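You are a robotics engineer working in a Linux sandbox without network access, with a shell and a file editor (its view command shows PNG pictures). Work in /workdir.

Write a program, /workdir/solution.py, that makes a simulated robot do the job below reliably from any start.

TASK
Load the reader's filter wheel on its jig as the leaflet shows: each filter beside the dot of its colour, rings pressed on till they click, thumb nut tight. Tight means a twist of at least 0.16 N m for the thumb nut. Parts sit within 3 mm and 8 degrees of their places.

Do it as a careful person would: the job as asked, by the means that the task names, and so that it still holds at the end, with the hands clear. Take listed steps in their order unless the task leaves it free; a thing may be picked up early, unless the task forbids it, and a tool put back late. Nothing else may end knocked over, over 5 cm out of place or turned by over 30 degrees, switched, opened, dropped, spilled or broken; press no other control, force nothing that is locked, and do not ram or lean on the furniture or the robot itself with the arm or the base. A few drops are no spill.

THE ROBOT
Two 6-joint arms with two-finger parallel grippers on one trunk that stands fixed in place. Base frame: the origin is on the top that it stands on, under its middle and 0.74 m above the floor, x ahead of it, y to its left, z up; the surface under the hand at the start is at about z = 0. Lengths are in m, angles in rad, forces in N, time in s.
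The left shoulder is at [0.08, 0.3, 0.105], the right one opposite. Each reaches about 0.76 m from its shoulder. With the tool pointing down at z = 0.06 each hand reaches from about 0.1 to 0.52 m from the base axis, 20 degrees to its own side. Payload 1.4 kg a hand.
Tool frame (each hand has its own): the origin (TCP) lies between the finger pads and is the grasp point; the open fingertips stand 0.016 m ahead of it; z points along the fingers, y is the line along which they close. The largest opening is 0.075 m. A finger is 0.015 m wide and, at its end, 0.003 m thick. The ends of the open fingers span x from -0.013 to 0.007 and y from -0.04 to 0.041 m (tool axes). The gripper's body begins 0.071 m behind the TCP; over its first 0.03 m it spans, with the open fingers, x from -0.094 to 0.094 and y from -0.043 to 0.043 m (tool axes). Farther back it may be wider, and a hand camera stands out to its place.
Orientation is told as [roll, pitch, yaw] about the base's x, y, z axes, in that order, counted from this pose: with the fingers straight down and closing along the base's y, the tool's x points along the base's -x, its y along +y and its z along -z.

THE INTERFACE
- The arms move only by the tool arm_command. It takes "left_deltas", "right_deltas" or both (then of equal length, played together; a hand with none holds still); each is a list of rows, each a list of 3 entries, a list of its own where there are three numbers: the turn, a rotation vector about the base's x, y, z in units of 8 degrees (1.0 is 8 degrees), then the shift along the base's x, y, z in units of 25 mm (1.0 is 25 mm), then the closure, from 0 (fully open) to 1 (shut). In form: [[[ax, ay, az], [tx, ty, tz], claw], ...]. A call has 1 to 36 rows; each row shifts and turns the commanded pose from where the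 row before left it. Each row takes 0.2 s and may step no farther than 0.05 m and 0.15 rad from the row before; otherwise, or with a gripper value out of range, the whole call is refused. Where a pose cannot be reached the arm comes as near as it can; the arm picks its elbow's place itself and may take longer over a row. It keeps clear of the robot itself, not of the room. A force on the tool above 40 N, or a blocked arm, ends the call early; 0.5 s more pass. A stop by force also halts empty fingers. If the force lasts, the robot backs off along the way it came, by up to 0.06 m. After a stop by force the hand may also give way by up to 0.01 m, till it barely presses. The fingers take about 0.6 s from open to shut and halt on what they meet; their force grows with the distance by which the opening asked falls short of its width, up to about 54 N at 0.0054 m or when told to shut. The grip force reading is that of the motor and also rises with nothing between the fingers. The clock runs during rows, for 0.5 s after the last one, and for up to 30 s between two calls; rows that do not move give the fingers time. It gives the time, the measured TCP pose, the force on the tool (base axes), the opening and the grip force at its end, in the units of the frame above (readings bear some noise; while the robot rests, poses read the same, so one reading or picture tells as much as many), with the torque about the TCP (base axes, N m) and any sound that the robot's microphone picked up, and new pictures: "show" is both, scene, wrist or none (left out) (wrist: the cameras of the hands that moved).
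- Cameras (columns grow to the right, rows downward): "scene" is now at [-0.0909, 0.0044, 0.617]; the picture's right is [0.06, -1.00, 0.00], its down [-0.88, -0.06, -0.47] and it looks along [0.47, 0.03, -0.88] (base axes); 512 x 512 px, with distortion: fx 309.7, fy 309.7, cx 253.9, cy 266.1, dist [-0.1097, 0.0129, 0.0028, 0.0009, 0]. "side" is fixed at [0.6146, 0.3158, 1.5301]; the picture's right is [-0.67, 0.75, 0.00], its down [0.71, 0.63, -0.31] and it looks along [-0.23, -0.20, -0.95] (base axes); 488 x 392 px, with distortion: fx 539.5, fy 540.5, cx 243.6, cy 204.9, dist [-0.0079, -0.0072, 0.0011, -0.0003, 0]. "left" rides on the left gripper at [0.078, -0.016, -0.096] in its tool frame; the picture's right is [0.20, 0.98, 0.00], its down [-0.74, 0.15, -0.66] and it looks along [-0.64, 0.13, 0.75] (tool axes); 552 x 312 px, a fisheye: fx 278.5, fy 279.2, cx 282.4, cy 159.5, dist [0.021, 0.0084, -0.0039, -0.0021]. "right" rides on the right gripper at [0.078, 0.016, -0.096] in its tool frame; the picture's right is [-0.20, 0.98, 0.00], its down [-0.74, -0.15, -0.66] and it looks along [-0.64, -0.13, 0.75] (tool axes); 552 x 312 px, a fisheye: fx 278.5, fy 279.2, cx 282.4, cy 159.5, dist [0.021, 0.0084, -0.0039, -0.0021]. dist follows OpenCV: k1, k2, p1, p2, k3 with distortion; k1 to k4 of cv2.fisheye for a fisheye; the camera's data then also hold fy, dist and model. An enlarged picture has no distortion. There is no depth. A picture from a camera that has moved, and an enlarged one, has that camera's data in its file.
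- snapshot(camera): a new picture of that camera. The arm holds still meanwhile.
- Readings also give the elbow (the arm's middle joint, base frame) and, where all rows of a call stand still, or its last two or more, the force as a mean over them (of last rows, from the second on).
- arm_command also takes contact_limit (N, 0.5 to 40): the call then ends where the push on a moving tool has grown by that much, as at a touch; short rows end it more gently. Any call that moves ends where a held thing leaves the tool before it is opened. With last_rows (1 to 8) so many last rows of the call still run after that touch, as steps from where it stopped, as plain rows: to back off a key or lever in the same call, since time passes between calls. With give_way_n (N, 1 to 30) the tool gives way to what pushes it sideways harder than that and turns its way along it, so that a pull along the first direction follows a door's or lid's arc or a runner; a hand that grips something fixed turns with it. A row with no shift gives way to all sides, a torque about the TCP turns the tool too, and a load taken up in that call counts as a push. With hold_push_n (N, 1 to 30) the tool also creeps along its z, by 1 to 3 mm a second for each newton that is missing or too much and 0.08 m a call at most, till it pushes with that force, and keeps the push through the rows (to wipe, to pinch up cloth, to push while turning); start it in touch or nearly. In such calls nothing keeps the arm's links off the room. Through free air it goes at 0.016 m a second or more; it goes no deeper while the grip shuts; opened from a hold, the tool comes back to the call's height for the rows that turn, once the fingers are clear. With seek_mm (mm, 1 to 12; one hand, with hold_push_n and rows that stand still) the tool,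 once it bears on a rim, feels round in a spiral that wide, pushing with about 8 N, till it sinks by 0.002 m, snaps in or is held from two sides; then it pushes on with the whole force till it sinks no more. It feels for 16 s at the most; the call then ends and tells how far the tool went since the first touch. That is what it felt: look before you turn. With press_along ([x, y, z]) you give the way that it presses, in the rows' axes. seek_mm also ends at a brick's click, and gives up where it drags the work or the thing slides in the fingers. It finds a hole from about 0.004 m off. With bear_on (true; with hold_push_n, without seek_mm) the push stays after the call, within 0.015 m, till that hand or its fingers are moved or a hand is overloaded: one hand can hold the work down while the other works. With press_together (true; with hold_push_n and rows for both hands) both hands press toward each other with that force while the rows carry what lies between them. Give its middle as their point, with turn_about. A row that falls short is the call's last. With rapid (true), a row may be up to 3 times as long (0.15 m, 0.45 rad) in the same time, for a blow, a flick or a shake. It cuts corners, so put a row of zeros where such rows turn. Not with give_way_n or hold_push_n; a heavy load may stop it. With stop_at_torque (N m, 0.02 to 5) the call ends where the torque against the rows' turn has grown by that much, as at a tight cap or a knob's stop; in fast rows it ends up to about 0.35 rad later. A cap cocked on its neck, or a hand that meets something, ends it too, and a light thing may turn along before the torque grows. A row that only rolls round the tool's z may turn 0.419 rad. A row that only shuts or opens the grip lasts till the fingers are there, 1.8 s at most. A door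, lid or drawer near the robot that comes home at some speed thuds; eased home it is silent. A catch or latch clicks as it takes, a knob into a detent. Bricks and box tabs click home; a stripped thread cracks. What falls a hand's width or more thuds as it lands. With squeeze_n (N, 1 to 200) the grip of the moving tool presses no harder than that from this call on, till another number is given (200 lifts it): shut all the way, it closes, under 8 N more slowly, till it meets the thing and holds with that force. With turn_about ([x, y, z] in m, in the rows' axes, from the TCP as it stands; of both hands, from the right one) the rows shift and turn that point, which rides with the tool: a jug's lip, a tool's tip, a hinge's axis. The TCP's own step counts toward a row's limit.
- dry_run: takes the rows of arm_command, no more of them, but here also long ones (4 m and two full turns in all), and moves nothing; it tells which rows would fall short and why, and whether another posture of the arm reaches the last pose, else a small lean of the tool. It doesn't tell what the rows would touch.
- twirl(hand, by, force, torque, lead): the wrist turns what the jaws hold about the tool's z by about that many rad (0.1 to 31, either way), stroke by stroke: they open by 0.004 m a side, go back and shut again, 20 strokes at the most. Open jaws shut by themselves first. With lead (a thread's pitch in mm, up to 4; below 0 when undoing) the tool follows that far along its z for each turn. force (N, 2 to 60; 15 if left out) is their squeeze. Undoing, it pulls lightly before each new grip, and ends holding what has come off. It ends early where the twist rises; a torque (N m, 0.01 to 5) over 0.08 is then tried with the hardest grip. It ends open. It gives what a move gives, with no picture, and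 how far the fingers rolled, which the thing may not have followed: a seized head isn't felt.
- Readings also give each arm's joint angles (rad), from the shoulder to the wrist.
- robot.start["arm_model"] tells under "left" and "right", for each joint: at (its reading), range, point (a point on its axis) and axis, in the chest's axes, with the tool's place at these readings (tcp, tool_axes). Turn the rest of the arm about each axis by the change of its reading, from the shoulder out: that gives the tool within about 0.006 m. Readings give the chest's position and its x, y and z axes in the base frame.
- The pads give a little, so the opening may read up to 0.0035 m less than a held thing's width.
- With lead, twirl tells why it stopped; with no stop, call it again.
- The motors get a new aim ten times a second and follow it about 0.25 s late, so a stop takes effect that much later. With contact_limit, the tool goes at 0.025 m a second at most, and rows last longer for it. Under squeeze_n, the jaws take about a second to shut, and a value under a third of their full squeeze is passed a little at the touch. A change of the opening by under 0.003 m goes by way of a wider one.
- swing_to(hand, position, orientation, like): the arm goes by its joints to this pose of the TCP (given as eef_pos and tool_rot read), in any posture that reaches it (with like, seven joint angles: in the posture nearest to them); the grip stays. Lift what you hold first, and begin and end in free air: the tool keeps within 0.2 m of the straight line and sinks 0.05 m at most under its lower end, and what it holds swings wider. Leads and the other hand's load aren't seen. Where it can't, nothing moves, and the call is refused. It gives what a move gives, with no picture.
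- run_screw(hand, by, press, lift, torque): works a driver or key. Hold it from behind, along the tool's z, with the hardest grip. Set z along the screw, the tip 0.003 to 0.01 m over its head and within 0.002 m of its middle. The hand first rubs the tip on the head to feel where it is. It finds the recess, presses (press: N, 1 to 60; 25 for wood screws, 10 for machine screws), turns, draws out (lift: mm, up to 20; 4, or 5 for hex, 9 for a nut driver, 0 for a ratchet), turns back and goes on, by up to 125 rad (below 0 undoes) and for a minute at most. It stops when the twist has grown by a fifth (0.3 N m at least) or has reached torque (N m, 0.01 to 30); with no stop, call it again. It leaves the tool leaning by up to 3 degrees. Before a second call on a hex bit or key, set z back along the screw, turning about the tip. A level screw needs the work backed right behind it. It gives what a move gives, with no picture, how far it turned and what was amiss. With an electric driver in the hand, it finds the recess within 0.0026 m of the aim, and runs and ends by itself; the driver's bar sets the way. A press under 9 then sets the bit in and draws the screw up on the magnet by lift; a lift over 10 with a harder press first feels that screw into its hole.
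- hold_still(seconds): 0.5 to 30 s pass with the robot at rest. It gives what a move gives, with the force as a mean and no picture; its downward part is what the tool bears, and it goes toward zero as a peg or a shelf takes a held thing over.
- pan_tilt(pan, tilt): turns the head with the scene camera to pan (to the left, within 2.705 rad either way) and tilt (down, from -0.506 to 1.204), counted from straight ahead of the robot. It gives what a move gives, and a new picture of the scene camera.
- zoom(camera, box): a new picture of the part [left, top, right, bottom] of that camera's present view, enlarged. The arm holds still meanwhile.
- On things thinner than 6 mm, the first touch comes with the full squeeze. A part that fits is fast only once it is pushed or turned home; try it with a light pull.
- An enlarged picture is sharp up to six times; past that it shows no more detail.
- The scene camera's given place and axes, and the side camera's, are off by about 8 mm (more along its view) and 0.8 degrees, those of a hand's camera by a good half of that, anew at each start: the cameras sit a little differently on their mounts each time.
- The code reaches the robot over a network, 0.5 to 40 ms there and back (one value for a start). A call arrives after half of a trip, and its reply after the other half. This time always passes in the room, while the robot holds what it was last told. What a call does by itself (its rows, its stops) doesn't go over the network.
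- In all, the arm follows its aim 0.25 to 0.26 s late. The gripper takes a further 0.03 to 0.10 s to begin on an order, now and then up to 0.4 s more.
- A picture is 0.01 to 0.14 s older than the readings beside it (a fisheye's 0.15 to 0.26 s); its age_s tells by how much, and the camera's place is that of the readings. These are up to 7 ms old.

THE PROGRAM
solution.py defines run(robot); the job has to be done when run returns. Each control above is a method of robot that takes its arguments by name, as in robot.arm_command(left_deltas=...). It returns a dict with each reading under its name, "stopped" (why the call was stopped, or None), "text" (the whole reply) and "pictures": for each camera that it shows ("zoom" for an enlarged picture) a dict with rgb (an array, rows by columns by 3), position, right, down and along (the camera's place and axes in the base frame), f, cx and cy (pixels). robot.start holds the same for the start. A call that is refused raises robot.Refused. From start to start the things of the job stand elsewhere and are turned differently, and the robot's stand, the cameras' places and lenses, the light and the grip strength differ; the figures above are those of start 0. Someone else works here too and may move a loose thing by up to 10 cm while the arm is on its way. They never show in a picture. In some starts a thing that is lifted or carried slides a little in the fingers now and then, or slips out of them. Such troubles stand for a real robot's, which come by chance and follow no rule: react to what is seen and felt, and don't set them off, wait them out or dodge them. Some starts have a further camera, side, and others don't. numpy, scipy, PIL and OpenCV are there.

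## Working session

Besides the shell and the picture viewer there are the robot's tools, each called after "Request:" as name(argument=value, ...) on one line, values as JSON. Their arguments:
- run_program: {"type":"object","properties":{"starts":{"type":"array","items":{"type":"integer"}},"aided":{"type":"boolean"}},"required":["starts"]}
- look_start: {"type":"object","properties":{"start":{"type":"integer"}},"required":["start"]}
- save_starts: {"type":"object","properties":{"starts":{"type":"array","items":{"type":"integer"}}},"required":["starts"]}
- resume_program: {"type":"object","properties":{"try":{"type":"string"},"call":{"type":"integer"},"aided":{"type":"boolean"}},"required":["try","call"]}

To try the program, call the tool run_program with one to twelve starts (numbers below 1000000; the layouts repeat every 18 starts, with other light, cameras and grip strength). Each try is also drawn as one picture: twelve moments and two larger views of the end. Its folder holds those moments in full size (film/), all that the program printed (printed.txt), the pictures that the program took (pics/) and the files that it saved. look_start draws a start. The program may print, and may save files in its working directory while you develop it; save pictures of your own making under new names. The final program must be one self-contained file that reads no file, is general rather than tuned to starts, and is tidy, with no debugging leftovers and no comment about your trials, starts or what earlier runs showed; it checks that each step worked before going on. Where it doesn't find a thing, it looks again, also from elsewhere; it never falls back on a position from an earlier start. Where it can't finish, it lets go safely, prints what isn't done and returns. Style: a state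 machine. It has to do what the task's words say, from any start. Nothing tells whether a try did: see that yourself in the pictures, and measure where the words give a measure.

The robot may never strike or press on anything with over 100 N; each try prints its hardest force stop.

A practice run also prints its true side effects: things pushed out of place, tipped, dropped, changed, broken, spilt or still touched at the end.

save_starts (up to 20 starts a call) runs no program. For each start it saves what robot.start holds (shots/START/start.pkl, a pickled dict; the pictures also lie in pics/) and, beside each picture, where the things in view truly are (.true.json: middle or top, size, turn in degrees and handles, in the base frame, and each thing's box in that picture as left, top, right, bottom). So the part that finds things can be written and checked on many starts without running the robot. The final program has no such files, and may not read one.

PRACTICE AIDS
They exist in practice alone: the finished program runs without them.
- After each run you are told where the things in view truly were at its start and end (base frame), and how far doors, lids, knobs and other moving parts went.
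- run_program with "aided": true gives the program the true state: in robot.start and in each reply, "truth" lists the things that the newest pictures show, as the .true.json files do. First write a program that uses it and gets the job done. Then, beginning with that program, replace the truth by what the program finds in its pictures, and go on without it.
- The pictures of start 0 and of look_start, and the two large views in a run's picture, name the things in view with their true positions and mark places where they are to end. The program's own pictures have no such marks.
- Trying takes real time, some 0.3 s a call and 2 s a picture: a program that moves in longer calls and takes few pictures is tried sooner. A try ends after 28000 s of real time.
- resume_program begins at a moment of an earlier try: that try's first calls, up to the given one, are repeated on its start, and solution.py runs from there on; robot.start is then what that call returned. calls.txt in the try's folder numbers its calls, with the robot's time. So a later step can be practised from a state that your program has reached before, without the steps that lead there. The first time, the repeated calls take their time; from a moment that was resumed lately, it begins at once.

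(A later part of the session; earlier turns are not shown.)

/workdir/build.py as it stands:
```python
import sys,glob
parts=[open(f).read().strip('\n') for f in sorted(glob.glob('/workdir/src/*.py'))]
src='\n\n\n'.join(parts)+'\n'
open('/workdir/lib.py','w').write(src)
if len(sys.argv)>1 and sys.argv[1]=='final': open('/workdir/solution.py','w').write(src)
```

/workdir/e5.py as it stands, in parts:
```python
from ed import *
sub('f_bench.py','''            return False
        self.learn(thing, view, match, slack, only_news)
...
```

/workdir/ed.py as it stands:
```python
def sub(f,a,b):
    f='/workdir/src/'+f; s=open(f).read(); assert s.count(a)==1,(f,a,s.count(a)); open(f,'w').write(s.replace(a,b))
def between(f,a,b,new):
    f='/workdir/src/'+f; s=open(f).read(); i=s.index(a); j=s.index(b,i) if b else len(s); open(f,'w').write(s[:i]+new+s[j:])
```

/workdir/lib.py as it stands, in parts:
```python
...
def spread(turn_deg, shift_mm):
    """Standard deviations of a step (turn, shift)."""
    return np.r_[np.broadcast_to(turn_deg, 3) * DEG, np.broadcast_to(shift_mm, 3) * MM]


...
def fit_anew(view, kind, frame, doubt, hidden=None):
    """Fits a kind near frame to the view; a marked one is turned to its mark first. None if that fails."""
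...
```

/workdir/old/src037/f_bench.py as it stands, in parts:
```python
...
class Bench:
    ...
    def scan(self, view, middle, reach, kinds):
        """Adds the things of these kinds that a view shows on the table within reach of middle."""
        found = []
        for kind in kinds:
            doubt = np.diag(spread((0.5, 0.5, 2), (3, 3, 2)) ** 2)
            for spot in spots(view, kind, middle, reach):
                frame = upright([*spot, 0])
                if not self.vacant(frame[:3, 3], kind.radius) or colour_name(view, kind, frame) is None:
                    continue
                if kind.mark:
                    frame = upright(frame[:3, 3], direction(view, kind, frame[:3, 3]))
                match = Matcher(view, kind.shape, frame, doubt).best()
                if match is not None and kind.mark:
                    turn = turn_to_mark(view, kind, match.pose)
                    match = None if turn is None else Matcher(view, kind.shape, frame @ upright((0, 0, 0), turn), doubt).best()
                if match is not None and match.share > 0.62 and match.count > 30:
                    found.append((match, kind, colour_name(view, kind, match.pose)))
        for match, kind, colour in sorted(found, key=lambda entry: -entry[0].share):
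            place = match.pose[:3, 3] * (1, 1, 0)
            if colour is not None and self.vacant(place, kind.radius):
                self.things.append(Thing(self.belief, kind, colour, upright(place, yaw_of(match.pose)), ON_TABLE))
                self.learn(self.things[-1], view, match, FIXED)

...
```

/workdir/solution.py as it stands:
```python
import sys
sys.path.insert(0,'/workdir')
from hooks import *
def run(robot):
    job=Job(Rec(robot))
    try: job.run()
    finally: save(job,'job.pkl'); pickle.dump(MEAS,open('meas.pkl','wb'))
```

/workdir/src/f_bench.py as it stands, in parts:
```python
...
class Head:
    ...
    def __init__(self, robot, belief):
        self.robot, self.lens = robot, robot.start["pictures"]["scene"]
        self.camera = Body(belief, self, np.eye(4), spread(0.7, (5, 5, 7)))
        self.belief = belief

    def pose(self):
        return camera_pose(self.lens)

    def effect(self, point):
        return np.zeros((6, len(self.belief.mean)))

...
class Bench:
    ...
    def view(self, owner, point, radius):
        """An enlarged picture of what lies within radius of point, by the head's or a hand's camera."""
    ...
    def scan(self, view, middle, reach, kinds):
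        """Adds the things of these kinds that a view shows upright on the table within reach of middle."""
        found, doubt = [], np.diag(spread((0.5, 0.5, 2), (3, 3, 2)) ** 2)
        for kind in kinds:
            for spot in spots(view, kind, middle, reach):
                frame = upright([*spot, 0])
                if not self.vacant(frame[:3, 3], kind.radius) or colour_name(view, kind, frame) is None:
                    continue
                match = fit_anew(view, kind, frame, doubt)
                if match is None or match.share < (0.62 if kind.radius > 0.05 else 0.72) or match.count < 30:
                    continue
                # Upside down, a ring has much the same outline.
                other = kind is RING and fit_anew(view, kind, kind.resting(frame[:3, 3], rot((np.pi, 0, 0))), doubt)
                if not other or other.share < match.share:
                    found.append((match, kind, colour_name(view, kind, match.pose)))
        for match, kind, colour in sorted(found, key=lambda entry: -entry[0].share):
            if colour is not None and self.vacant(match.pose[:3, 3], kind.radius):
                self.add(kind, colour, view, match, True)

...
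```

```bash
cd /workdir && cat > e6.py <<'EOF'
from ed import *
sub('f_bench.py','''        found, doubt = [], np.diag(spread((0.5, 0.5, 2), (3, 3, 2)) ** 2)
''','''        found = []
''')
sub('f_bench.py','''                    continue
                match = fit_anew(view, kind, frame, doubt)
''','''                    continue
                # The camera may be higher or lower than believed, which puts the thing farther or nearer.
                rise, ray = view.camera.effect(frame[:3, 3])[5], frame[:3, 3] - view.pose[:3, 3]
                doubt = np.diag(spread((0.5, 0.5, 2), (3, 3, 2)) ** 2)
                doubt[3:, 3:] += np.outer(ray, ray) * (rise @ self.belief.cov @ rise) / ray[2] ** 2
                match = fit_anew(view, kind, frame, doubt)
''')
sub('f_bench.py','spread(0.7, (5, 5, 7))','spread(0.7, (5, 5, 9))')
EOF
python3 e6.py && python3 build.py && python3 sc.py 048_37 047_20 045_24 045_18 048_39 047_30 048_47 048_44 048_46 047_36 2>&1 | tail -12
```

```text
048_start37 0.95/-27 0.96/ 22 0.96/  7 0.96/  2 0.95/ -8 0.95/-24 0.95/-28 0.95/-41
047_start20 0.95/-22 0.97/ 20 0.95/  5 0.97/  3 0.97/  0 0.96/-14 0.97/-30 0.97/-37
045_start24 0.95/-17 0.94/ 24 0.94/ 16 0.95/  9 0.94/-10 0.95/-14 0.95/-26 0.95/-36
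045_start18 0.97/-13 0.95/ 20 0.96/ 15 0.96/  7 0.96/ -9 0.96/-16 0.96/-27 0.96/-34
048_start39 0.93/-14   --     0.93/ 17 0.94/ 11 0.93/ -7 0.93/-18 0.93/-24 0.93/-34
047_start30 0.97/-11 0.94/ 25 0.96/ 21 0.95/  8 0.95/ -6 0.95/-16 0.96/-22 0.95/-36
048_start47 0.95/-15 0.95/ 15 0.95/ 12 0.95/  5 0.95/ -7 0.95/-13 0.96/-14 0.95/-24
048_start44 0.93/  4 0.93/ 30 0.92/ 22 0.92/  7 0.92/ -6 0.93/-15 0.93/-26 0.93/-29
048_start46 0.95/  7 0.94/ 26 0.94/ 20 0.94/  5 0.94/ -6 0.94/-13 0.95/-14 0.93/-34
047_start36 0.92/ -1 0.92/ 28 0.93/ 24 0.92/  3 0.93/  0 0.92/ -8 0.93/-28 0.91/-26
found [1.  0.9 1.  1.  1.  1.  1.  1. ] good [1.  0.9 1.  1.  1.  1.  1.  1. ]
```

```bash
cd /workdir && cp -r src old/src048 && python3 unused.py; awk 'length>120' src/*.py; wc -l src/*.py; cat build.py
```

```text
unused local effect {'point'}
   134 src/a_geom.py
   212 src/b_shapes.py
   313 src/c_vision.py
    77 src/d_belief.py
   246 src/e_arm.py
   359 src/f_bench.py
   223 src/g_plan.py
   574 src/h_job.py
  2138 total
import sys,glob
parts=[open(f).read().strip('\n') for f in sorted(glob.glob('/workdir/src/*.py'))]
src='\n\n\n'.join(parts)+'\n'
open('/workdir/lib.py','w').write(src)
if len(sys.argv)>1 and sys.argv[1]=='final': open('/workdir/solution.py','w').write(src)
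```

```bash
cd /workdir && cat src/h_job.py
```

```text
# ---------------------------------------------------------------- the job

LOOKOUT = 0.07                  # the hand first looks at a part from this height above its grip
ASIDE = 100 * DEG               # how far an idle arm swings out
MOST_ROUNDS = 16                # times that a part is fetched for one step
NUT_SQUEEZE, NUT_TWIST = 35, 0.35
MOST_STROKES = 45


class State(Enum):
    SURVEY = auto()
    CHOOSE = auto()
    SEARCH = auto()
    COMB = auto()
    READ_DOTS = auto()
    REVIEW = auto()
    TRUE_UP = auto()
    APPROACH = auto()
    GRIP = auto()
    CARRY = auto()
    ALIGN = auto()
    INSERT = auto()
    PRESS = auto()
    START_NUT = auto()
    TURN_NUT = auto()
    RELEASE = auto()
    SET_DOWN = auto()
    RECOVER = auto()
    FINISH = auto()
    END = auto()


@dataclass(eq=False)
class Step:
    kind: Kind
    pocket: int = None
    colour: str = ""
    done: bool = False
    part: Thing = None

    @property
    def seat(self):
        """Where its part belongs, on the jig or the wheel."""
        offset = 0 if self.pocket is None else POCKET_RADIUS * heading(POCKET_ANGLES[self.pocket])
        return pose(offset + UP * FITS[self.kind].seat)

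    @property
    def name(self):
        where = "" if self.pocket is None else f" at pocket {self.pocket + 1}"
        return f"{self.colour} {self.kind.name}{where}".strip()


class Job:
    """The state machine. Each state is the method of its name, which returns the next state."""

    def __init__(self, robot):
        self.robot, self.bench = robot, Bench(robot)
        self.planner = Planner(self.bench)
        in_pockets = [Step(kind, pocket) for kind in (FILTER, RING) for pocket in range(6)]
        self.steps = [Step(WHEEL), *in_pockets, Step(COVER), Step(NUT)]
        self.step = self.part = self.plan = self.wheel = None
        self.rounds = self.searches = self.misfits = self.truings = self.strokes = 0

    def run(self, state=State.SURVEY):
        while state is not State.END:
            try:
                state = getattr(self, state.name.lower())()
            except self.robot.Refused:
                state = {State.RECOVER: State.FINISH, State.FINISH: State.END}.get(state, State.RECOVER)
        undone = [step.name for step in self.waiting]
        print("Not done: " + ", ".join(undone) if undone else "The filter wheel is loaded.")

    # ------------------------------------------------------------ what is at hand

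    @property
    def waiting(self):
        return [step for step in self.steps if not step.done]

    @property
    def arm(self):
        return self.plan.arm

    @property
    def base(self):
        return self.wheel or self.bench.jig

    def seat(self, step=None):
        return self.base.pose() @ (step or self.step).seat

    def holding(self):
        part = self.part
        return part is not None and part.parent is self.arm and self.arm.opening > part.kind.width - 0.007

    def missing(self, kind):
        """The colours of the parts of this kind that are still needed but not known to be anywhere."""
        steps = [step for step in self.waiting if step.kind is kind]
        found = [thing.colour for thing in self.bench.loose() if thing.kind is kind]
        if kind is not FILTER:
            return [""] * (len(steps) - len(found))
        return [colour for colour in HUES if colour not in found and any(step.colour in (colour, "") for step in steps)]

    def all_found(self):
        return not any(self.missing(kind) for kind in PARTS)

    def hand_for(self, frame):
        """Where the tool has to be for the part in it to stand at frame."""
        hand = frame @ inv(self.part.local())
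        if self.part.kind.mark:
            return hand
        return frame @ upright((0, 0, 0), self.plan.put_yaw - hand_yaw(hand)) @ inv(self.part.local())

    def offset(self):
        """How far the part is from its seat."""
        return self.part.place() - self.seat()[:3, 3]

    # ------------------------------------------------------------ moving about and looking round

    def travel(self, arm, goal, snug=True):
        load = self.part if self.part is not None and self.part.parent is arm else None
        return arm.glide(self.planner.way(arm, goal, load), 0.035, snug)

    def park(self, arm, swing=ASIDE):
        """Takes the arm up and out of the way: to its own side, or straight ahead."""
        azimuth = swing * np.sign(arm.chain.foot[1])
        place = arm.chain.foot + (0.37 if swing else 0.3) * heading(azimuth) + 0.21 * UP
        if norm(arm.place() - place) > 0.04:
            self.travel(arm, pose(place, tool_rotation(azimuth, 30 * DEG)), snug=False)

    def make_way(self, arm):
        for other in self.bench.arms:
            if other is not arm:
                self.park(other)

    def panorama(self):
        return [self.bench.head.face(np.array([0.25, y, 0])) for y in (-0.45, 0.45, 0)]

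    def lookouts(self, places, radius, most_visits=6):
        """Rounds of views of the places: the head's with the arms aside and ahead, then a hand's of the first ones."""
        bench = self.bench
        for swing in (ASIDE, 0):
            for arm in bench.arms:
                self.park(arm, swing)
            yield ((bench.gaze(place, radius), place) for place in places)
        for place in places[:most_visits]:
            arm = min(bench.arms, key=lambda arm: norm(place - arm.chain.foot))
            azimuth, distance = arm.chain.azimuth(place), norm((place - arm.chain.foot)[:2])
            reach = np.clip(distance - 0.12, 0.15, 0.36)
            self.make_way(arm)
            self.travel(arm, pose(arm.chain.foot + reach * heading(azimuth) + 0.17 * UP,
                                  tool_rotation(azimuth, np.interp(distance, (0.2, 0.55), (0, 28 * DEG)))), snug=False)
            yield [(bench.look(arm, place, radius), place)]

    def find(self, kinds, middle, enough):
        """Scans the table round middle for these kinds till enough() holds; tells whether it does."""
        places = [middle * (1, 1, 0) + (x, y, 0) for y in (0, -0.28, 0.28) for x in (0.07, -0.18)]
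        for views in self.lookouts(places, 0.2):
            for view, place in views:
                self.bench.scan(view, place, 0.2, kinds)
            if enough():
                return True
        return False

    # ------------------------------------------------------------ finding and choosing

    def survey(self):
        bench, eye = self.bench, self.bench.head.pose()
        ahead = np.array([0.36, 0.45 * eye[1, 2] / eye[0, 2], 0])
        views = self.panorama()
        for arm in bench.arms:
            bench.calibrate(arm)
            self.park(arm)
        views += self.panorama()
        if not self.find([JIG], ahead, lambda: bench.loose(JIG)):
            return State.FINISH
        bench.jig = bench.loose(JIG)[0]
        bench.sight(bench.jig, bench.gaze(bench.jig.place(), 0.13), PUSHED)
        self.find(PARTS, bench.jig.place(), self.all_found)
        bench.clutter = Clutter(bench.jig, views, bench.things, [arm.chain.foot for arm in bench.arms])
        return State.CHOOSE

    def search(self):
        self.searches += 1
        for thing in self.bench.loose():
            self.bench.forget(thing)
        return State.CHOOSE if self.find(PARTS, self.bench.jig.place(), self.all_found) else State.COMB

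    def comb(self):
        """Looks closely for parts that have tumbled or lie on something, patch by patch from where one was lost."""
        bench, kind = self.bench, self.waiting[0].kind
        reach = 0.06 if kind.radius > 0.05 else 0.095
        pitch, start = 1.4 * reach, (self.part or bench.jig).place() * (1, 1, 0)
        places = [start + (x * pitch, y * pitch, 0.01) for x in range(-8, 9) for y in range(-12, 13)]
        places = [place for place in places if 0.02 < place[0] < 0.68 and abs(place[1] - bench.jig.place()[1]) < 0.58]
        places.sort(key=lambda place: norm(place - start))
        for views in self.lookouts(places[:36], reach + kind.radius + 0.005, 5):
            for view, place in views:
                bench.scan(view, place, reach, [kind])
                if self.missing(kind):
                    bench.comb(view, place, reach, kind, self.missing(kind))
                if not self.missing(kind):
                    return State.CHOOSE
        bench.mirages.clear()
        return State.CHOOSE

    def read_dots(self):
        """Gives each pocket the colour of its dot."""
        bench, wheel, names = self.bench, self.wheel, [None] * 6
        for [(view, _)] in self.lookouts([wheel.place()], 0.085):
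            if bench.take_bearings(wheel, view):
                names = [dot_name(view, wheel.pose(), angle) or name for angle, name in zip(POCKET_ANGLES, names)]
            unseen = set(HUES) - set(names)
            if len(unseen) == names.count(None) <= 1:
                for step in self.steps:
                    if step.kind is FILTER:
                        step.colour = names[step.pocket] or unseen.pop()
                return State.CHOOSE
        return State.FINISH

    def review(self):
        """A ring wouldn't go on. If the filter under it doesn't sit right, that is to be done again."""
        below = next(step for step in self.steps if step.kind is FILTER and step.pocket == self.step.pocket)
        if not any(self.seated(below, below.part, view) for [(view, _)] in self.lookouts([below.part.place()], 0.1)):
            below.done, self.part = False, below.part
            self.bench.forget(below.part)
            return State.COMB
        return State.CHOOSE

    def options(self, choices):
        """Plans for these pairs of a step and an upright part, the best first."""
        planner, arms, picks, puts = self.planner, self.bench.arms, {}, {}
        for step, thing in choices:
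            if thing not in picks:
                picks[thing] = {arm: planner.grips(arm, thing, thing.kind.hold(thing.pose())) for arm in arms}
            if step not in puts:
                puts[step] = {arm: planner.fittings(arm, thing, self.seat(step)) for arm in arms}
        options = [(planner.direct(thing, self.seat(step), picks[thing], puts[step]), step, thing)
                   for step, thing in choices]
        options.sort(key=lambda option: option[0].cost)
        if options and options[0][0].cost > 3:
            for step, thing in {thing: (step, thing) for _, step, thing in options[::-1]}.values():
                options.append((planner.indirect(thing, self.seat(step), picks[thing], puts[step]), step, thing))
        return options

    def choose(self):
        """Of the steps that are due, picks the easiest, its part and the grip. Parts that lie astray come first."""
        bench = self.bench
        self.rounds += 1
        if not self.waiting or self.rounds > MOST_ROUNDS:
            return State.FINISH
        kind = self.waiting[0].kind
        if kind is FILTER and not self.waiting[0].colour:
            return State.READ_DOTS
        if kind is COVER and abs(yaw_of(self.wheel.local())) > 2 * DEG and self.truings < 2:
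            return State.TRUE_UP
        due = [step for step in self.waiting if step.kind is kind]
        choices = [(step, thing) for step in due for thing in bench.loose(kind, step.colour)]
        for astray in (True, False):
            some = [(step, thing) for step, thing in choices if thing.astray == astray]
            tumbled = {thing: step for step, thing in some if lean_of(thing.pose()) > UPRIGHT}
            options = [(self.planner.righting(arm, thing), step, thing)
                       for thing, step in tumbled.items() for arm in bench.arms]
            options += self.options([(step, thing) for step, thing in some if thing not in tumbled])
            best = min(options, key=lambda option: option[0].cost, default=None)
            if best is not None and best[0].cost < np.inf:
                (self.plan, self.step, self.part), self.misfits = best, 0
                return State.APPROACH
        return State.SEARCH if self.searches < 4 else State.FINISH

    # ------------------------------------------------------------ fetching a part

    def grip_place(self):
        return grip_pose(self.part.kind.hold(self.part.pose()), self.plan.pick_yaw, self.plan.tilt)

    def approach(self):
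        """Goes above the part and sees that it is there and that the fingers have room round it."""
        bench, arm, part, plan = self.bench, self.arm, self.part, self.plan
        self.make_way(arm)
        arm.closure = 1 - (part.kind.width + OPEN_PLAY) / 0.075
        if plan.put_yaw is not None and (part.kind is WHEEL or not arm.has_bearings):
            # A loose part may have been moved, so it is no good as the first thing for a hand to go by.
            at_seat = grip_pose(part.kind.hold(self.seat()), plan.put_yaw, plan.tilt)
            self.travel(arm, raised(at_seat, FITS[part.kind].hover))
            bench.take_bearings(self.base, bench.look(arm, self.base.place() + 0.01 * UP, 0.12))
        if not self.travel(arm, backed(self.grip_place(), LOOKOUT)):
            return State.RECOVER
        place = part.place()
        view = bench.look(arm, place, 0.12)
        bench.find_again(part, view)
        bench.refresh(view, place, 0.08)
        if part not in bench.things or not self.planner.allows(arm, part, self.grip_place()):
            return State.CHOOSE
        if not self.travel(arm, raised(self.grip_place(), APPROACH)):
            return State.RECOVER
        if not bench.sight(part, bench.close_up(arm, part), ROLLED if part.astray else PUSHED):
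            return State.RECOVER
        return State.GRIP

    def grip(self):
        bench, arm, part = self.bench, self.arm, self.part
        goal, kind = self.grip_place(), part.kind
        for _ in range(3):
            if not arm.move(goal):
                return State.RECOVER
            miss = norm(arm.place() - goal[:3, 3])
            if not 2 * MM < miss < 5 * MM:
                break
        if miss > 3 * MM:
            return State.RECOVER
        arm.set_opening(0)
        if not -5 * MM < arm.opening - kind.width < 2 * MM:
            return State.RECOVER
        # The fingers centre the part between them and square it.
        held = inv(arm.pose()) @ part.pose()
        squared = rot(np.cross(held[:3, 2], held[:3, 2] * (1, 0, 1))) @ held[:3, :3]
        part.attach(arm, kind.about(apply(held, UP * kind.waist) * (1, 0, 1), squared), GRIPPED)
        arm.move(raised(arm.pose(), APPROACH))
        if not self.holding():
            return State.RECOVER
        if not bench.sight(part, bench.close_up(arm, part), SLIPPED):
            return State.SET_DOWN
        return State.SET_DOWN if self.plan.put_yaw is None else State.CARRY

    def carry(self):
        goal = self.hand_for(raised(self.seat(), FITS[self.part.kind].hover))
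        return State.ALIGN if self.travel(self.arm, goal) and self.holding() else State.RECOVER

    # ------------------------------------------------------------ fitting it

    def work_view(self):
        """The hand's view of the part and of what it goes on."""
        return self.bench.look(self.arm, self.part.place() + 0.005 * UP, FITS[self.part.kind].view)

    def inspect(self):
        """Learns where the part in the hand and its seat are; tells whether the part shows."""
        view = self.work_view()
        seen = self.bench.sight(self.part, view, SLIPPED, only_news=True)
        self.bench.take_bearings(self.base, view)
        return seen

    def align(self):
        """Brings the part down to its gate, right above its seat."""
        fit, arm = FITS[self.part.kind], self.arm
        stops = [((0, 0, fit.gate), 0.8 * MM)]
        if self.part.kind is WHEEL and self.offset()[2] > fit.gate + 0.01:
            # The stud passes the flat side of the wheel's bore first.
            stops[:0] = [((MM, 0, fit.hover), MM), ((MM, 0, fit.gate), 3 * MM)]
        seen, sure = self.inspect(), arm.has_bearings
        for aim, tolerance in stops:
            for leeway in np.array([0, 0.1, 0.3, 0.5, 0.8, 1.7]) * MM:
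                goal = self.seat() @ pose(aim)
                miss = self.part.place() - goal[:3, 3]
                if seen and sure and norm(miss[:2]) < tolerance + leeway and abs(miss[2]) < 3 * MM:
                    break
                goal = goal if seen and sure else raised(self.part.pose(), 0.005)
                if not arm.move(self.hand_for(goal), snug=True) or not self.holding():
                    return State.RECOVER
                seen, sure = self.inspect(), sure or arm.has_bearings
            else:
                return State.SET_DOWN
        # If the part has slid, the fingers may now be in the way of its last bit.
        last = raised(self.hand_for(self.seat()), 3 * MM)
        if self.planner.costs(arm, last[None], 0, self.part.kind.width, self.part)[0] == np.inf:
            return State.SET_DOWN
        return State.START_NUT if self.part.kind is NUT else State.INSERT

    def insert(self):
        """Lowers the part bit by bit. Where it lags behind, it has met a rim, and the hand feels for the hole."""
        arm, lag, felt = self.arm, FITS[self.part.kind].lag, False
        aim = self.offset()[2]
        while aim > MM:
            depth = aim + 0.5 * MM if aim < 0.013 else 0.009
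            arm.lower(depth)
            aim -= depth
            if not self.holding():
                return State.RECOVER
            if self.offset()[2] - max(aim, 0) > lag:
                if felt:
                    return self.misfit()
                arm.send([arm.row()] * 2, hold_push_n=8, seek_mm=5, press_along=[0, 0, -1])
                felt, aim = True, self.offset()[2]
        self.inspect()
        if self.offset()[2] > lag or norm(self.offset()[:2]) > 4 * MM:
            return self.misfit()
        return State.PRESS if self.part.kind is RING else State.RELEASE

    def misfit(self):
        """Lifts the part off again, to try anew from above or with another grip."""
        self.misfits += 1
        if self.wheel is not None:
            self.bench.belief.widen(self.wheel.block, TURNED)
        self.arm.move(raised(self.arm.pose(), max(FITS[self.part.kind].gate - self.offset()[2], 0)), 0.004)
        return State.RECOVER if not self.holding() else State.ALIGN if self.misfits < 3 else State.SET_DOWN

    def press(self):
        """Presses a ring till it clicks: lightly, then harder."""
        arm = self.arm
        for push in (8, 16):
            if "snap" not in arm.heard and self.holding():
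                arm.send([arm.row()] * 8, hold_push_n=push, press_along=[0, 0, -1])
        return State.RELEASE if "snap" in arm.heard else self.misfit()

    def twist(self, angle, **options):
        """Turns the hand about the stud, anticlockwise by angle; returns the reply."""
        arm, axis = self.arm, pose(self.part.place())
        turns = np.linspace(0, angle, int(abs(angle) / (7 * DEG)) + 2)
        readings = arm.readings_for([axis @ upright((0, 0, 0), turn) @ inv(axis) @ arm.pose() for turn in turns])
        rows = [arm.row(difference(after, before)) for before, after in zip(readings, readings[1:])]
        return arm.send(rows + [arm.row()] * 2, **options)

    def true_up(self):
        """The wheel has been turned within its play on the spindle: turns it back by its hub."""
        bench, wheel = self.bench, self.wheel
        self.truings += 1
        tables = {arm: self.planner.grips(arm, wheel, WHEEL.hold(wheel.pose())) for arm in bench.arms}
        plans = [self.planner.pair(arm, costs, costs, 0) for arm, costs in tables.items()]
        plan = min(plans, key=lambda plan: plan.cost)
        if plan.cost == np.inf:
            return State.CHOOSE
        self.plan, self.step, self.part, arm = plan, self.steps[0], wheel, plan.arm
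        self.make_way(arm)
        arm.closure = 1 - (WHEEL.width + OPEN_PLAY) / 0.075
        for goal in (backed(self.grip_place(), LOOKOUT), raised(self.grip_place(), APPROACH)):
            if not (self.travel(arm, goal) and bench.take_bearings(wheel, bench.close_up(arm, wheel))):
                return State.RECOVER
        if not arm.move(self.grip_place()):
            return State.RECOVER
        arm.set_opening(0)
        self.twist(-yaw_of(wheel.local()))
        arm.ease()
        arm.set_opening(WHEEL.width + OPEN_PLAY)
        self.travel(arm, raised(arm.pose(), APPROACH), snug=False)
        bench.belief.widen(wheel.block, 2 * TURNED)
        bench.take_bearings(wheel, bench.close_up(arm, wheel))
        return State.CHOOSE

    def stroke(self, angle, **options):
        """Turns the nut clockwise; tells whether the twist stopped it."""
        return "torque" in (self.twist(-angle, stop_at_torque=NUT_TWIST, **options)["stopped"] or "")

    def start_nut(self):
        """Sets the nut on the stud, gives it its first stroke, and tries it with a light pull."""
        arm, nut = self.arm, self.part
        lengths = self.planner.strokes(arm, nut, self.seat())[1]
        length = lengths[np.abs(wrap(YAWS - self.plan.put_yaw)).argmin(), np.abs(TILTS - self.plan.tilt).argmin()]
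        arm.lower(self.offset()[2] - 0.005)
        self.stroke(max(length, 40 * DEG), hold_push_n=3, press_along=[0, 0, -1])
        height = self.offset()[2]
        arm.lower(-0.007)
        if self.holding() and self.offset()[2] - height > 4 * MM:
            self.misfits += 1
            return State.CARRY if self.misfits < 4 else State.SET_DOWN
        arm.lower(0.007)
        self.let_go(pose(UP * (FITS[NUT].seat + height)))
        self.strokes = 0
        return State.TURN_NUT

    def turn_nut(self):
        """Takes the nut anew and turns it by a stroke. It is tight when it stands on its seat and bears the twist."""
        bench, arm, nut = self.bench, self.arm, self.part
        self.strokes += 1
        costs, lengths = self.planner.strokes(arm, nut, self.seat())
        if self.strokes > MOST_STROKES or costs.min() == np.inf:
            return State.FINISH
        best = np.unravel_index((costs + 0.5 * np.abs(TILTS - self.plan.tilt)).argmin(), costs.shape)
        tilt, back = TILTS[best[1]], (YAWS[best[0]] - hand_yaw(arm.pose()) + 1) % (2 * np.pi) - 1
        yaws = hand_yaw(arm.pose()) + np.linspace(0, back, 12)
        tilts = np.linspace(self.plan.tilt, tilt, 12)
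        arm.glide(arm.readings_for([grip_pose(NUT.hold(nut.pose()), *angles) for angles in zip(yaws, tilts)]), 0.035)
        self.plan.tilt = tilt
        bench.belief.widen(nut.block, spread(0, (0, 0, 0.5)))
        view = self.work_view()
        bench.take_bearings(self.base, view)
        bench.sight(nut, view, SLIPPED)
        grip = grip_pose(NUT.hold(nut.pose()), yaws[-1], tilt)
        if norm(arm.place() - grip[:3, 3]) > 2 * MM:
            arm.move(grip)
        arm.set_opening(0, squeeze_n=NUT_SQUEEZE)
        if arm.opening < NUT.width - 7 * MM:
            return State.RECOVER
        push = {"hold_push_n": 3, "press_along": [0, 0, -1]} if self.strokes > 2 and self.offset()[2] > 6 * MM else {}
        self.step.done = self.stroke(lengths[best], **push) and self.offset()[2] < 3 * MM and self.bears_twist()
        arm.set_opening(NUT.width + OPEN_PLAY)
        return State.FINISH if self.step.done else State.TURN_NUT

    def bears_twist(self):
        """Turns on in small steps; tells whether the twist, read at rest, reaches what is wanted."""
        return any(self.twist(-2 * DEG)[f"{self.arm.side}_ft_torque"][2] > NUT_TWIST for _ in range(10))

    def let_go(self, seat):
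        self.arm.ease()
        self.arm.set_opening(self.part.kind.width + (OPEN_PLAY if self.part.kind is NUT else RELEASE_PLAY))
        self.part.attach(self.base, seat, spread((0.3, 0.3, 1), (0.3, 0.3, 0.5)))

    def seated(self, step, part, view):
        """Whether the view shows the part flat on the step's seat."""
        if not (self.bench.take_bearings(self.base, view) and self.bench.sight(part, view, SEATED, strict=True)):
            return False
        miss = difference(part.local(), step.seat)
        return norm(miss[3:]) < 2.8 * MM and norm(miss[:2]) < 5 * DEG

    def release(self):
        """Lets go, and sees that the part sits where it belongs. Of a ring, the click has told that already."""
        arm, part, step = self.arm, self.part, self.step
        self.let_go(step.seat)
        for height in (0.03, 0.015, 0.015):
            self.travel(arm, raised(arm.pose(), height), snug=False)
            if self.seated(step, part, self.work_view()) or part.kind is RING:
                if step.part is None:
                    self.rounds = self.searches = 0
                step.done, step.part, self.wheel = True, part, self.wheel or part
                return State.CHOOSE
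        return State.RECOVER

    # ------------------------------------------------------------ when it doesn't go straight

    def set_down(self):
        """Lays the part on the table, as planned or at any free place, to take it anew."""
        arm, part, kind = self.arm, self.part, self.part.kind
        if norm(self.offset()[:2]) < 0.01 and self.offset()[2] < FITS[kind].hover:
            arm.move(raised(arm.pose(), FITS[kind].hover - self.offset()[2]), 0.004)
        halt = self.plan.halt or self.planner.halt_for(arm, part)
        if halt is None:
            return State.FINISH

        def hand(height):
            laid = kind.resting(halt.place, tool_rotation(halt.yaw, halt.tilt) @ part.local()[:3, :3])
            return raised(laid, height) @ inv(part.local())

        if not self.travel(arm, hand(APPROACH)) or not self.holding():
            return State.RECOVER
        self.bench.sight(part, self.bench.close_up(arm, part), SLIPPED, only_news=True)
        arm.move(hand(0.006))
        arm.lower(kind.rims(part.pose())[:, 2].min() + 1.5 * MM)
        arm.ease()
        arm.set_opening(kind.width + OPEN_PLAY)
        if halt.pitch:
            part.attach(None, kind.resting(part.waist(), rot(UP * halt.yaw) @ rot((0, halt.pitch, 0))), ROLLED)
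        else:
            part.attach(None, upright(part.waist() * (1, 1, 0), yaw_of(part.pose())), PUSHED)
        self.travel(arm, raised(arm.pose(), APPROACH), snug=False)
        return State.REVIEW if kind is RING and self.misfits > 2 else State.CHOOSE

    def recover(self):
        """Backs off. A part that isn't in the hand as it should be is looked for anew."""
        if self.plan is None:
            return State.FINISH
        bench, arm, part = self.bench, self.arm, self.part
        self.rounds += 1
        if part.parent is None:
            self.planner.failed.append((arm, self.grip_place()))
        if not self.holding() and not self.step.done:
            bench.forget(part)
            arm.set_opening(part.kind.width + OPEN_PLAY)
        self.travel(arm, backed(arm.pose(), 0.04), snug=False)
        if self.rounds > MOST_ROUNDS:
            return State.FINISH
        return State.SET_DOWN if self.holding() else State.SEARCH

    def finish(self):
        """Lets go of whatever is still held, on what lies below it, and takes both hands clear."""
        if self.plan is not None:
            arm = self.arm
            if self.holding():
                arm.send(arm.rows([raised(arm.command, -self.part.place()[2])], 0.004), contact_limit=12)
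                self.part.attach(None, self.part.pose(), PUSHED)
            arm.set_opening(max(arm.opening, self.part.kind.width + OPEN_PLAY))
            self.travel(arm, raised(arm.pose(), 0.04), snug=False)
        for arm in self.bench.arms:
            self.park(arm)
        return State.END


def run(robot):
    Job(robot).run()
```

```bash
cd /workdir && cat src/a_geom.py src/b_shapes.py
```

```text
"""Loads the reader's filter wheel on its jig: wheel, filters by their dots, rings, dust cover, thumb nut.

The parts are found by fitting their edges to enlarged pictures. One Kalman filter holds where they are and how far
the arms and cameras are off, so that each look at the work also corrects the hand. A state machine (Job) takes the
steps in the leaflet's order, checks each one, and fetches a part anew if it was moved, slipped or didn't go on.
"""

from dataclasses import dataclass
from enum import Enum, auto
from itertools import product

import cv2
import numpy as np
from scipy.spatial.transform import Rotation

MM = 1e-3
DEG = np.pi / 180
UP = np.array([0.0, 0.0, 1.0])
TOOL_DOWN = np.diag([-1.0, 1.0, -1.0])
UPRIGHT = 7 * DEG               # a part that leans by more counts as tumbled


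# ---------------------------------------------------------------- poses (4 x 4 matrices)

def rot(vector):
    return cv2.Rodrigues(np.asarray(vector, float).reshape(3, 1))[0]


def rotvec(matrix):
    return Rotation.from_matrix(matrix[:3, :3]).as_rotvec()


def rotation_of(axes):
    """The true rotation nearest to one with these x, y and z axes."""
    return Rotation.from_matrix(np.transpose(axes)).as_matrix()


def pose(position=(0, 0, 0), rotation=None):
    out = np.eye(4)
    out[:3, 3] = position
    if rotation is not None:
        out[:3, :3] = rotation
    return out


def upright(position, yaw=0.0):
    return pose(position, rot(UP * yaw))


def inv(frame):
    return pose(-frame[:3, :3].T @ frame[:3, 3], frame[:3, :3].T)


def apply(frame, points):
    return np.asarray(points, float) @ frame[:3, :3].T + frame[:3, 3]


def nudged(frame, step):
    """The frame turned by step[:3] about its own origin and shifted by step[3:]."""
    return pose(frame[:3, 3] + step[3:], rot(step[:3]) @ frame[:3, :3])


def difference(frame, origin):
    """The step that nudges origin onto frame."""
    return np.r_[rotvec(frame[:3, :3] @ origin[:3, :3].T), frame[:3, 3] - origin[:3, 3]]


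def yaw_of(frame):
    return np.arctan2(frame[1, 0], frame[0, 0])


def hand_yaw(frame):
    return np.arctan2(-frame[..., 0, 1], frame[..., 1, 1])


def lean_of(frame):
    return np.arccos(np.clip(frame[2, 2], -1, 1))


def wrap(angle):
    return (angle + np.pi) % (2 * np.pi) - np.pi


def heading(angle):
    return np.array([np.cos(angle), np.sin(angle), 0.0])


def norm(vector):
    return float(np.linalg.norm(vector))


def tool_rotation(yaw, tilt):
    """Fingers down and closing level, then leaning by tilt so that they point along yaw."""
    return rot(UP * yaw) @ rot([0, -tilt, 0]) @ TOOL_DOWN


def skew(vector):
    x, y, z = vector
    return np.array([[0, -z, y], [z, 0, -x], [-y, x, 0]])


def carried(lever):
    """Maps a step (turn, shift) about one point to the same step about a point lever away."""
    out = np.eye(6)
    out[3:, :3] = -skew(lever)
    return out


def turned(rotation):
    """Maps a step (turn, shift) from a frame's own axes to the axes that it is given in."""
    return np.kron(np.eye(2), rotation[:3, :3])


def spread(turn_deg, shift_mm):
    """Standard deviations of a step (turn, shift)."""
    return np.r_[np.broadcast_to(turn_deg, 3) * DEG, np.broadcast_to(shift_mm, 3) * MM]


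def raised(frame, height):
    return pose(frame[:3, 3] + UP * height, frame[:3, :3])


def backed(tool, height):
    """The tool drawn back along its fingers till it has risen by height."""
    return tool @ pose(UP * height / min(tool[2, 2], -0.7))


def ring_of_points(frame, radius, height):
    angles = np.arange(24) * 15 * DEG
    return apply(frame, np.c_[radius * np.cos(angles), radius * np.sin(angles), np.full(24, height)])


def spread_over(frames, points):
    return np.einsum("nij,kj->nki", frames[:, :3, :3], points) + frames[:, None, :3, 3]
# ---------------------------------------------------------------- what the things look like

class Shape:
    """Edges to look for and tubes that hide them, in a thing's own frame. Sizes are given in mm."""

    def __init__(self):
        self.points, self.tangents = np.zeros((0, 3)), np.zeros((0, 3))
        self.walls, self.tubes = [], []

    def _add(self, points, tangents):
        self.points = np.vstack([self.points, points * MM])
        self.tangents = np.vstack([self.tangents, tangents])
        return self

    def circle(self, radius, z, count, at=(0, 0)):
        angle = (np.arange(count) + 0.5) * 2 * np.pi / count
        cos, sin = np.cos(angle), np.sin(angle)
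        return self._add(np.c_[at[0] + radius * cos, at[1] + radius * sin, z + 0 * cos], np.c_[-sin, cos, 0 * cos])

    def line(self, start, end, count):
        way = np.subtract(end, start)
        return self._add(start + np.linspace(0.12, 0.88, count)[:, None] * way, np.tile(way / norm(way), (count, 1)))

    def triangle(self, tip, base, half_width, z):
        corners = [(tip, 0, z), (base, half_width, z), (base, -half_width, z)]
        for index in range(3):
            self.line(corners[index], corners[index - 1], 7)
        return self

    def wall(self, radius, low, high):
        """A round wall about the axis, of which the two side lines are seen."""
        self.walls.append((radius * MM, np.linspace(low, high, 10)[1:-1] * MM))
        return self

    def tube(self, inner, outer, low, high, at=(0, 0)):
        self.tubes.append(np.array([*at, inner, outer, low, high]) * MM)
        return self

    def round_part(self):
        """The same shape with only those edges that look alike however it is turned about its axis."""
        shape, keep = Shape(), np.abs((self.points * self.tangents).sum(axis=1)) < 1e-9
        shape.points, shape.tangents, shape.walls = self.points[keep], self.tangents[keep], self.walls
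        shape.tubes = [tube for tube in self.tubes if not tube[:2].any()]
        return shape

    def hides(self, points, eye, margin=-0.2 * MM):
        """Which of the points the tubes, grown by margin, hide from the eye."""
        rays, hidden = eye - points, np.zeros(len(points), bool)
        for x, y, inner, outer, low, high in self.tubes:
            ends = (np.array([[low - margin], [high + margin]]) - points[:, 2]) / rays[:, 2]
            first, last = np.maximum(ends.min(0), 0), np.minimum(ends.max(0), 1)
            start, flat = points[:, :2] - (x, y), rays[:, :2]
            middle = np.clip(-(start * flat).sum(1) / (flat * flat).sum(1), first, last)
            near, one, two = (np.linalg.norm(start + t[:, None] * flat, axis=1) for t in (middle, first, last))
            hidden |= (last > first) & (near < outer + margin) & (np.maximum(one, two) > inner - margin * (inner > 0))
        return hidden

    def outline(self, eye):
        """The edge points that the eye sees, and the edges' directions there."""
        points, tangents = [self.points], [self.tangents]
        for radius, heights in self.walls:
            opening = np.arccos(min(radius / np.hypot(eye[0], eye[1]), 1))
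            for side in (-1, 1):
                points.append(radius * heading(np.arctan2(eye[1], eye[0]) + side * opening) + heights[:, None] * UP)
                tangents.append(np.tile(UP, (len(heights), 1)))
        points, tangents = np.vstack(points), np.vstack(tangents)
        seen = ~self.hides(points, eye)
        return points[seen], tangents[seen]


POCKET_ANGLES = (30 + 60 * np.arange(6)) * DEG
POCKET_RADIUS = 52 * MM
DOT_RADIUS = 26.5 * MM


def jig_shape():
    shape = Shape().circle(64, 14, 110).triangle(68.8, 79.6, 6.4, 8).wall(4, 40, 62).circle(2.9, 64.2, 12)
    corners = [(80, 90, 7.3), (80, -90, 7.3), (-80, -90, 7.3), (-80, 90, 7.3)]
    for index, (x, y, _) in enumerate(corners):
        shape.line(corners[index], corners[index - 1], 30)
        shape.circle(1.7, 10.4, 8, at=(68.8 * np.sign(x), 78.4 * np.sign(y)))
    return shape.tube(0, 64, 0, 14).tube(0, 7, 0, 37).tube(0, 4, 0, 63)


def wheel_shape():
    shape = Shape().circle(72.3, 8, 110).circle(72.3, 0, 110).circle(14, 25.6, 32).circle(7.35, 25.6, 16)
    shape.triangle(71.1, 60, 6.1, 8).tube(7.35, 14, 0, 25.6).tube(69, 72.3, 0, 8).tube(7.35, 38, 0, 8)
    for angle in POCKET_ANGLES:
        at = heading(angle)[:2] * POCKET_RADIUS / MM
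        shape.circle(5.2, 8, 16, at=heading(angle)[:2] * DOT_RADIUS / MM)
        shape.circle(15.55, 10.85, 24, at).circle(13.8, 10.85, 24, at).circle(9.9, 0.2, 20, at)
        shape.tube(13.8, 27, 0, 8, at).tube(13.8, 15.55, 0, 10.85, at).tube(9.9, 15.55, 0.2, 3, at)
    return shape


def filter_shape():
    shape = Shape().circle(12.4, 16.7, 64).circle(12.5, 0.8, 64).circle(9.5, 17, 48).circle(9.5, 0.5, 48)
    return shape.wall(12.5, 1, 16.6).tube(0, 12.4, 0.8, 16.7)


def ring_shape():
    shape = Shape().circle(19.5, 15, 80).circle(19.5, 0.5, 80).circle(10.5, 15, 56)
    shape.circle(10.5, 12.6, 40).circle(16.35, 1.4, 64).circle(17.5, 0, 48)
    return shape.wall(19.5, 0.5, 15).tube(10.5, 19.5, 12.6, 15).tube(16.35, 19.5, 1.4, 15).tube(17.5, 19.5, 0.3, 15)


def cover_shape():
    shape = Shape().circle(71, 3.3, 120).circle(14, 16.9, 48).circle(4.25, 17, 20).circle(14, 3.3, 48)
    return shape.wall(14, 3.3, 17).tube(4.25, 14, 0, 16.9)


def nut_shape():
    shape = Shape().circle(13.35, 24, 56).circle(14.8, 22.6, 64).circle(14.8, 10.8, 64).circle(10.5, 0.4, 40)
    shape.circle(4.2, 0.3, 20).wall(14.8, 10.8, 22.6).wall(10.5, 0.4, 10.4)
    return shape.tube(0, 13.35, 22, 24).tube(0, 14.8, 10.8, 22.6).tube(0, 10.5, 0.4, 11)


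def fingers_shape(opening):
    """The outline of the two fingers as the hand's camera sees it."""
    shape = Shape()
    edges = [((5.5, 3.1, 14.5), (5.3, 7.2, -8), 16), ((-9.2, 0, 13.3), (-30, 0, -14.4), 20),
             ((5.5, 0.8, 16), (5.5, 2.4, 16), 4), ((3.5, 0, 16), (-2.5, 0, 16), 5)]
    for side in (-1, 1):
        for start, end, count in edges:
            shape.line(*[np.array([x, side * (opening / MM / 2 + y), z]) for x, y, z in (start, end)], count)
    return shape


# A finger's sections from the tip back, in mm: z, lowest x, highest x, thickness.
FINGER_SECTIONS = [(16, -7.5, 5.5, 3), (-12, -28.5, 6, 8.5), (-35, -50, 7, 22), (-56, -88, 8, 35)]


def finger_pieces(opening):
    """The corners of the convex pieces that the fingers are made of, in the tool frame."""
    return [np.array([(x * MM, side * (opening / 2 + y * MM), z * MM)
                      for z, low, high, thickness in pair for x in (low, high) for y in (0, thickness)])
            for side in (-1, 1) for pair in zip(FINGER_SECTIONS, FINGER_SECTIONS[1:])]


def hand_points(opening, side):
    """Points on the fingers, the gripper's body, the wrist and the camera on its stalk, in the tool frame."""
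    sections, points = np.array(FINGER_SECTIONS)[::-1], []
    for z in (16, 11, 5, -3, -12, -22, -33, -44, -56):
        low, high, thickness = (np.interp(z, sections[:, 0], sections[:, column]) for column in (1, 2, 3))
        points += [(x, sign * (opening / MM / 2 + y), z) for x in np.linspace(low, high, int((high - low) / 7) + 2)
                   for y in (0, thickness) for sign in (-1, 1)]
    points += [(x, y, z) for x in np.linspace(-94, 6, 6) for y in np.linspace(-43, 43, 5) for z in (-71, -100)]
    points += [(-44, 0, z) + 34 * heading(angle * DEG) for angle in range(0, 360, 45) for z in (-140, -180)]
    camera = np.array([88, -18 if side == "left" else 18, -108])
    points += [camera + 19 * np.array(way) / norm(way) for way in product((-1, 0, 1), repeat=3) if any(way)]
    return np.vstack([points, np.linspace((-10, 0, -125), camera, 6)]) * MM


@dataclass(frozen=True, eq=False)
class Kind:
    name: str
    shape: Shape
    bulk: tuple                 # (radius, height) of the upright cylinders that it fills, the widest first
    face: tuple                 # (height, radius) of the circles by which it is spotted
    bite: float = 0.0           # how far down from its top the fingertips reach
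    waist: float = 0.0          # the height of the middle of the wall that the fingers take
    most_lean: float = np.pi    # beyond this it looks the same again, or can't be stood up
    mark: tuple = None          # its pointing triangle: x, z, +1 if light or -1 if dark, how many places it might have
    margin: float = 0.015       # round it in a close view; wider where fine detail would blur its outline

    @property
    def radius(self):
        return self.bulk[0][0]

    @property
    def height(self):
        return self.bulk[-1][1]

    @property
    def width(self):
        """Across the place where the fingers take it."""
        return 2 * self.bulk[-1][0]

    def rims(self, frame):
        """Points on the rims of its bulk."""
        return np.vstack([ring_of_points(frame, radius, z) for radius, height in self.bulk for z in (0, height)])

    def about(self, point, rotation):
        """Its pose with its waist at the point."""
        return pose(point - rotation[:3, 2] * self.waist, rotation[:3, :3])

    def resting(self, point, rotation):
        """Its pose on the table with its waist above the point."""
        frame = self.about(point, rotation)
        return raised(frame, -self.rims(frame)[:, 2].min())

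    def hold(self, frame):
        """The point below its waist to which the fingertips reach."""
        lean = lean_of(frame)
        depth = (self.waist + self.bite - self.height) * abs(np.cos(lean)) + 5 * MM * np.sin(lean)
        return apply(frame, UP * self.waist) - UP * depth


JIG = Kind("jig", jig_shape(), ((0.064, 0.0143), (0.007, 0.037), (0.004, 0.064)), ((0.0143, 0.064),),
           mark=(0.076, 0.008, -1, 2))
WHEEL = Kind("wheel", wheel_shape(), ((0.073, 0.0105), (0.014, 0.026)), ((0.006, 0.073),), 0.012, 0.019, 45 * DEG,
             mark=(0.064, 0.008, 1, 6))
FILTER = Kind("filter", filter_shape(), ((0.0125, 0.017),), ((0.017, 0.01245), (0.017, 0.0091)),
              0.0075, 0.00875, 90 * DEG)
RING = Kind("ring", ring_shape(), ((0.0195, 0.015),), ((0.015, 0.01945), (0.015, 0.01025)), 0.010, 0.008)
COVER = Kind("cover", cover_shape(), ((0.071, 0.003), (0.014, 0.017)), ((0.002, 0.0705), (0.017, 0.0139)),
             0.011, 0.0115, 45 * DEG)
NUT = Kind("nut", nut_shape(), ((0.015, 0.024),), ((0.023, 0.0146),), 0.012, 0.0167, margin=0.055)
PARTS = (WHEEL, COVER, FILTER, RING, NUT)

HUES = {"red": 4, "orange": 26, "yellow": 47, "green": 137, "blue": 216, "purple": 264}
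BRASS_HUE, TURQUOISE_HUE = 42, 187
```

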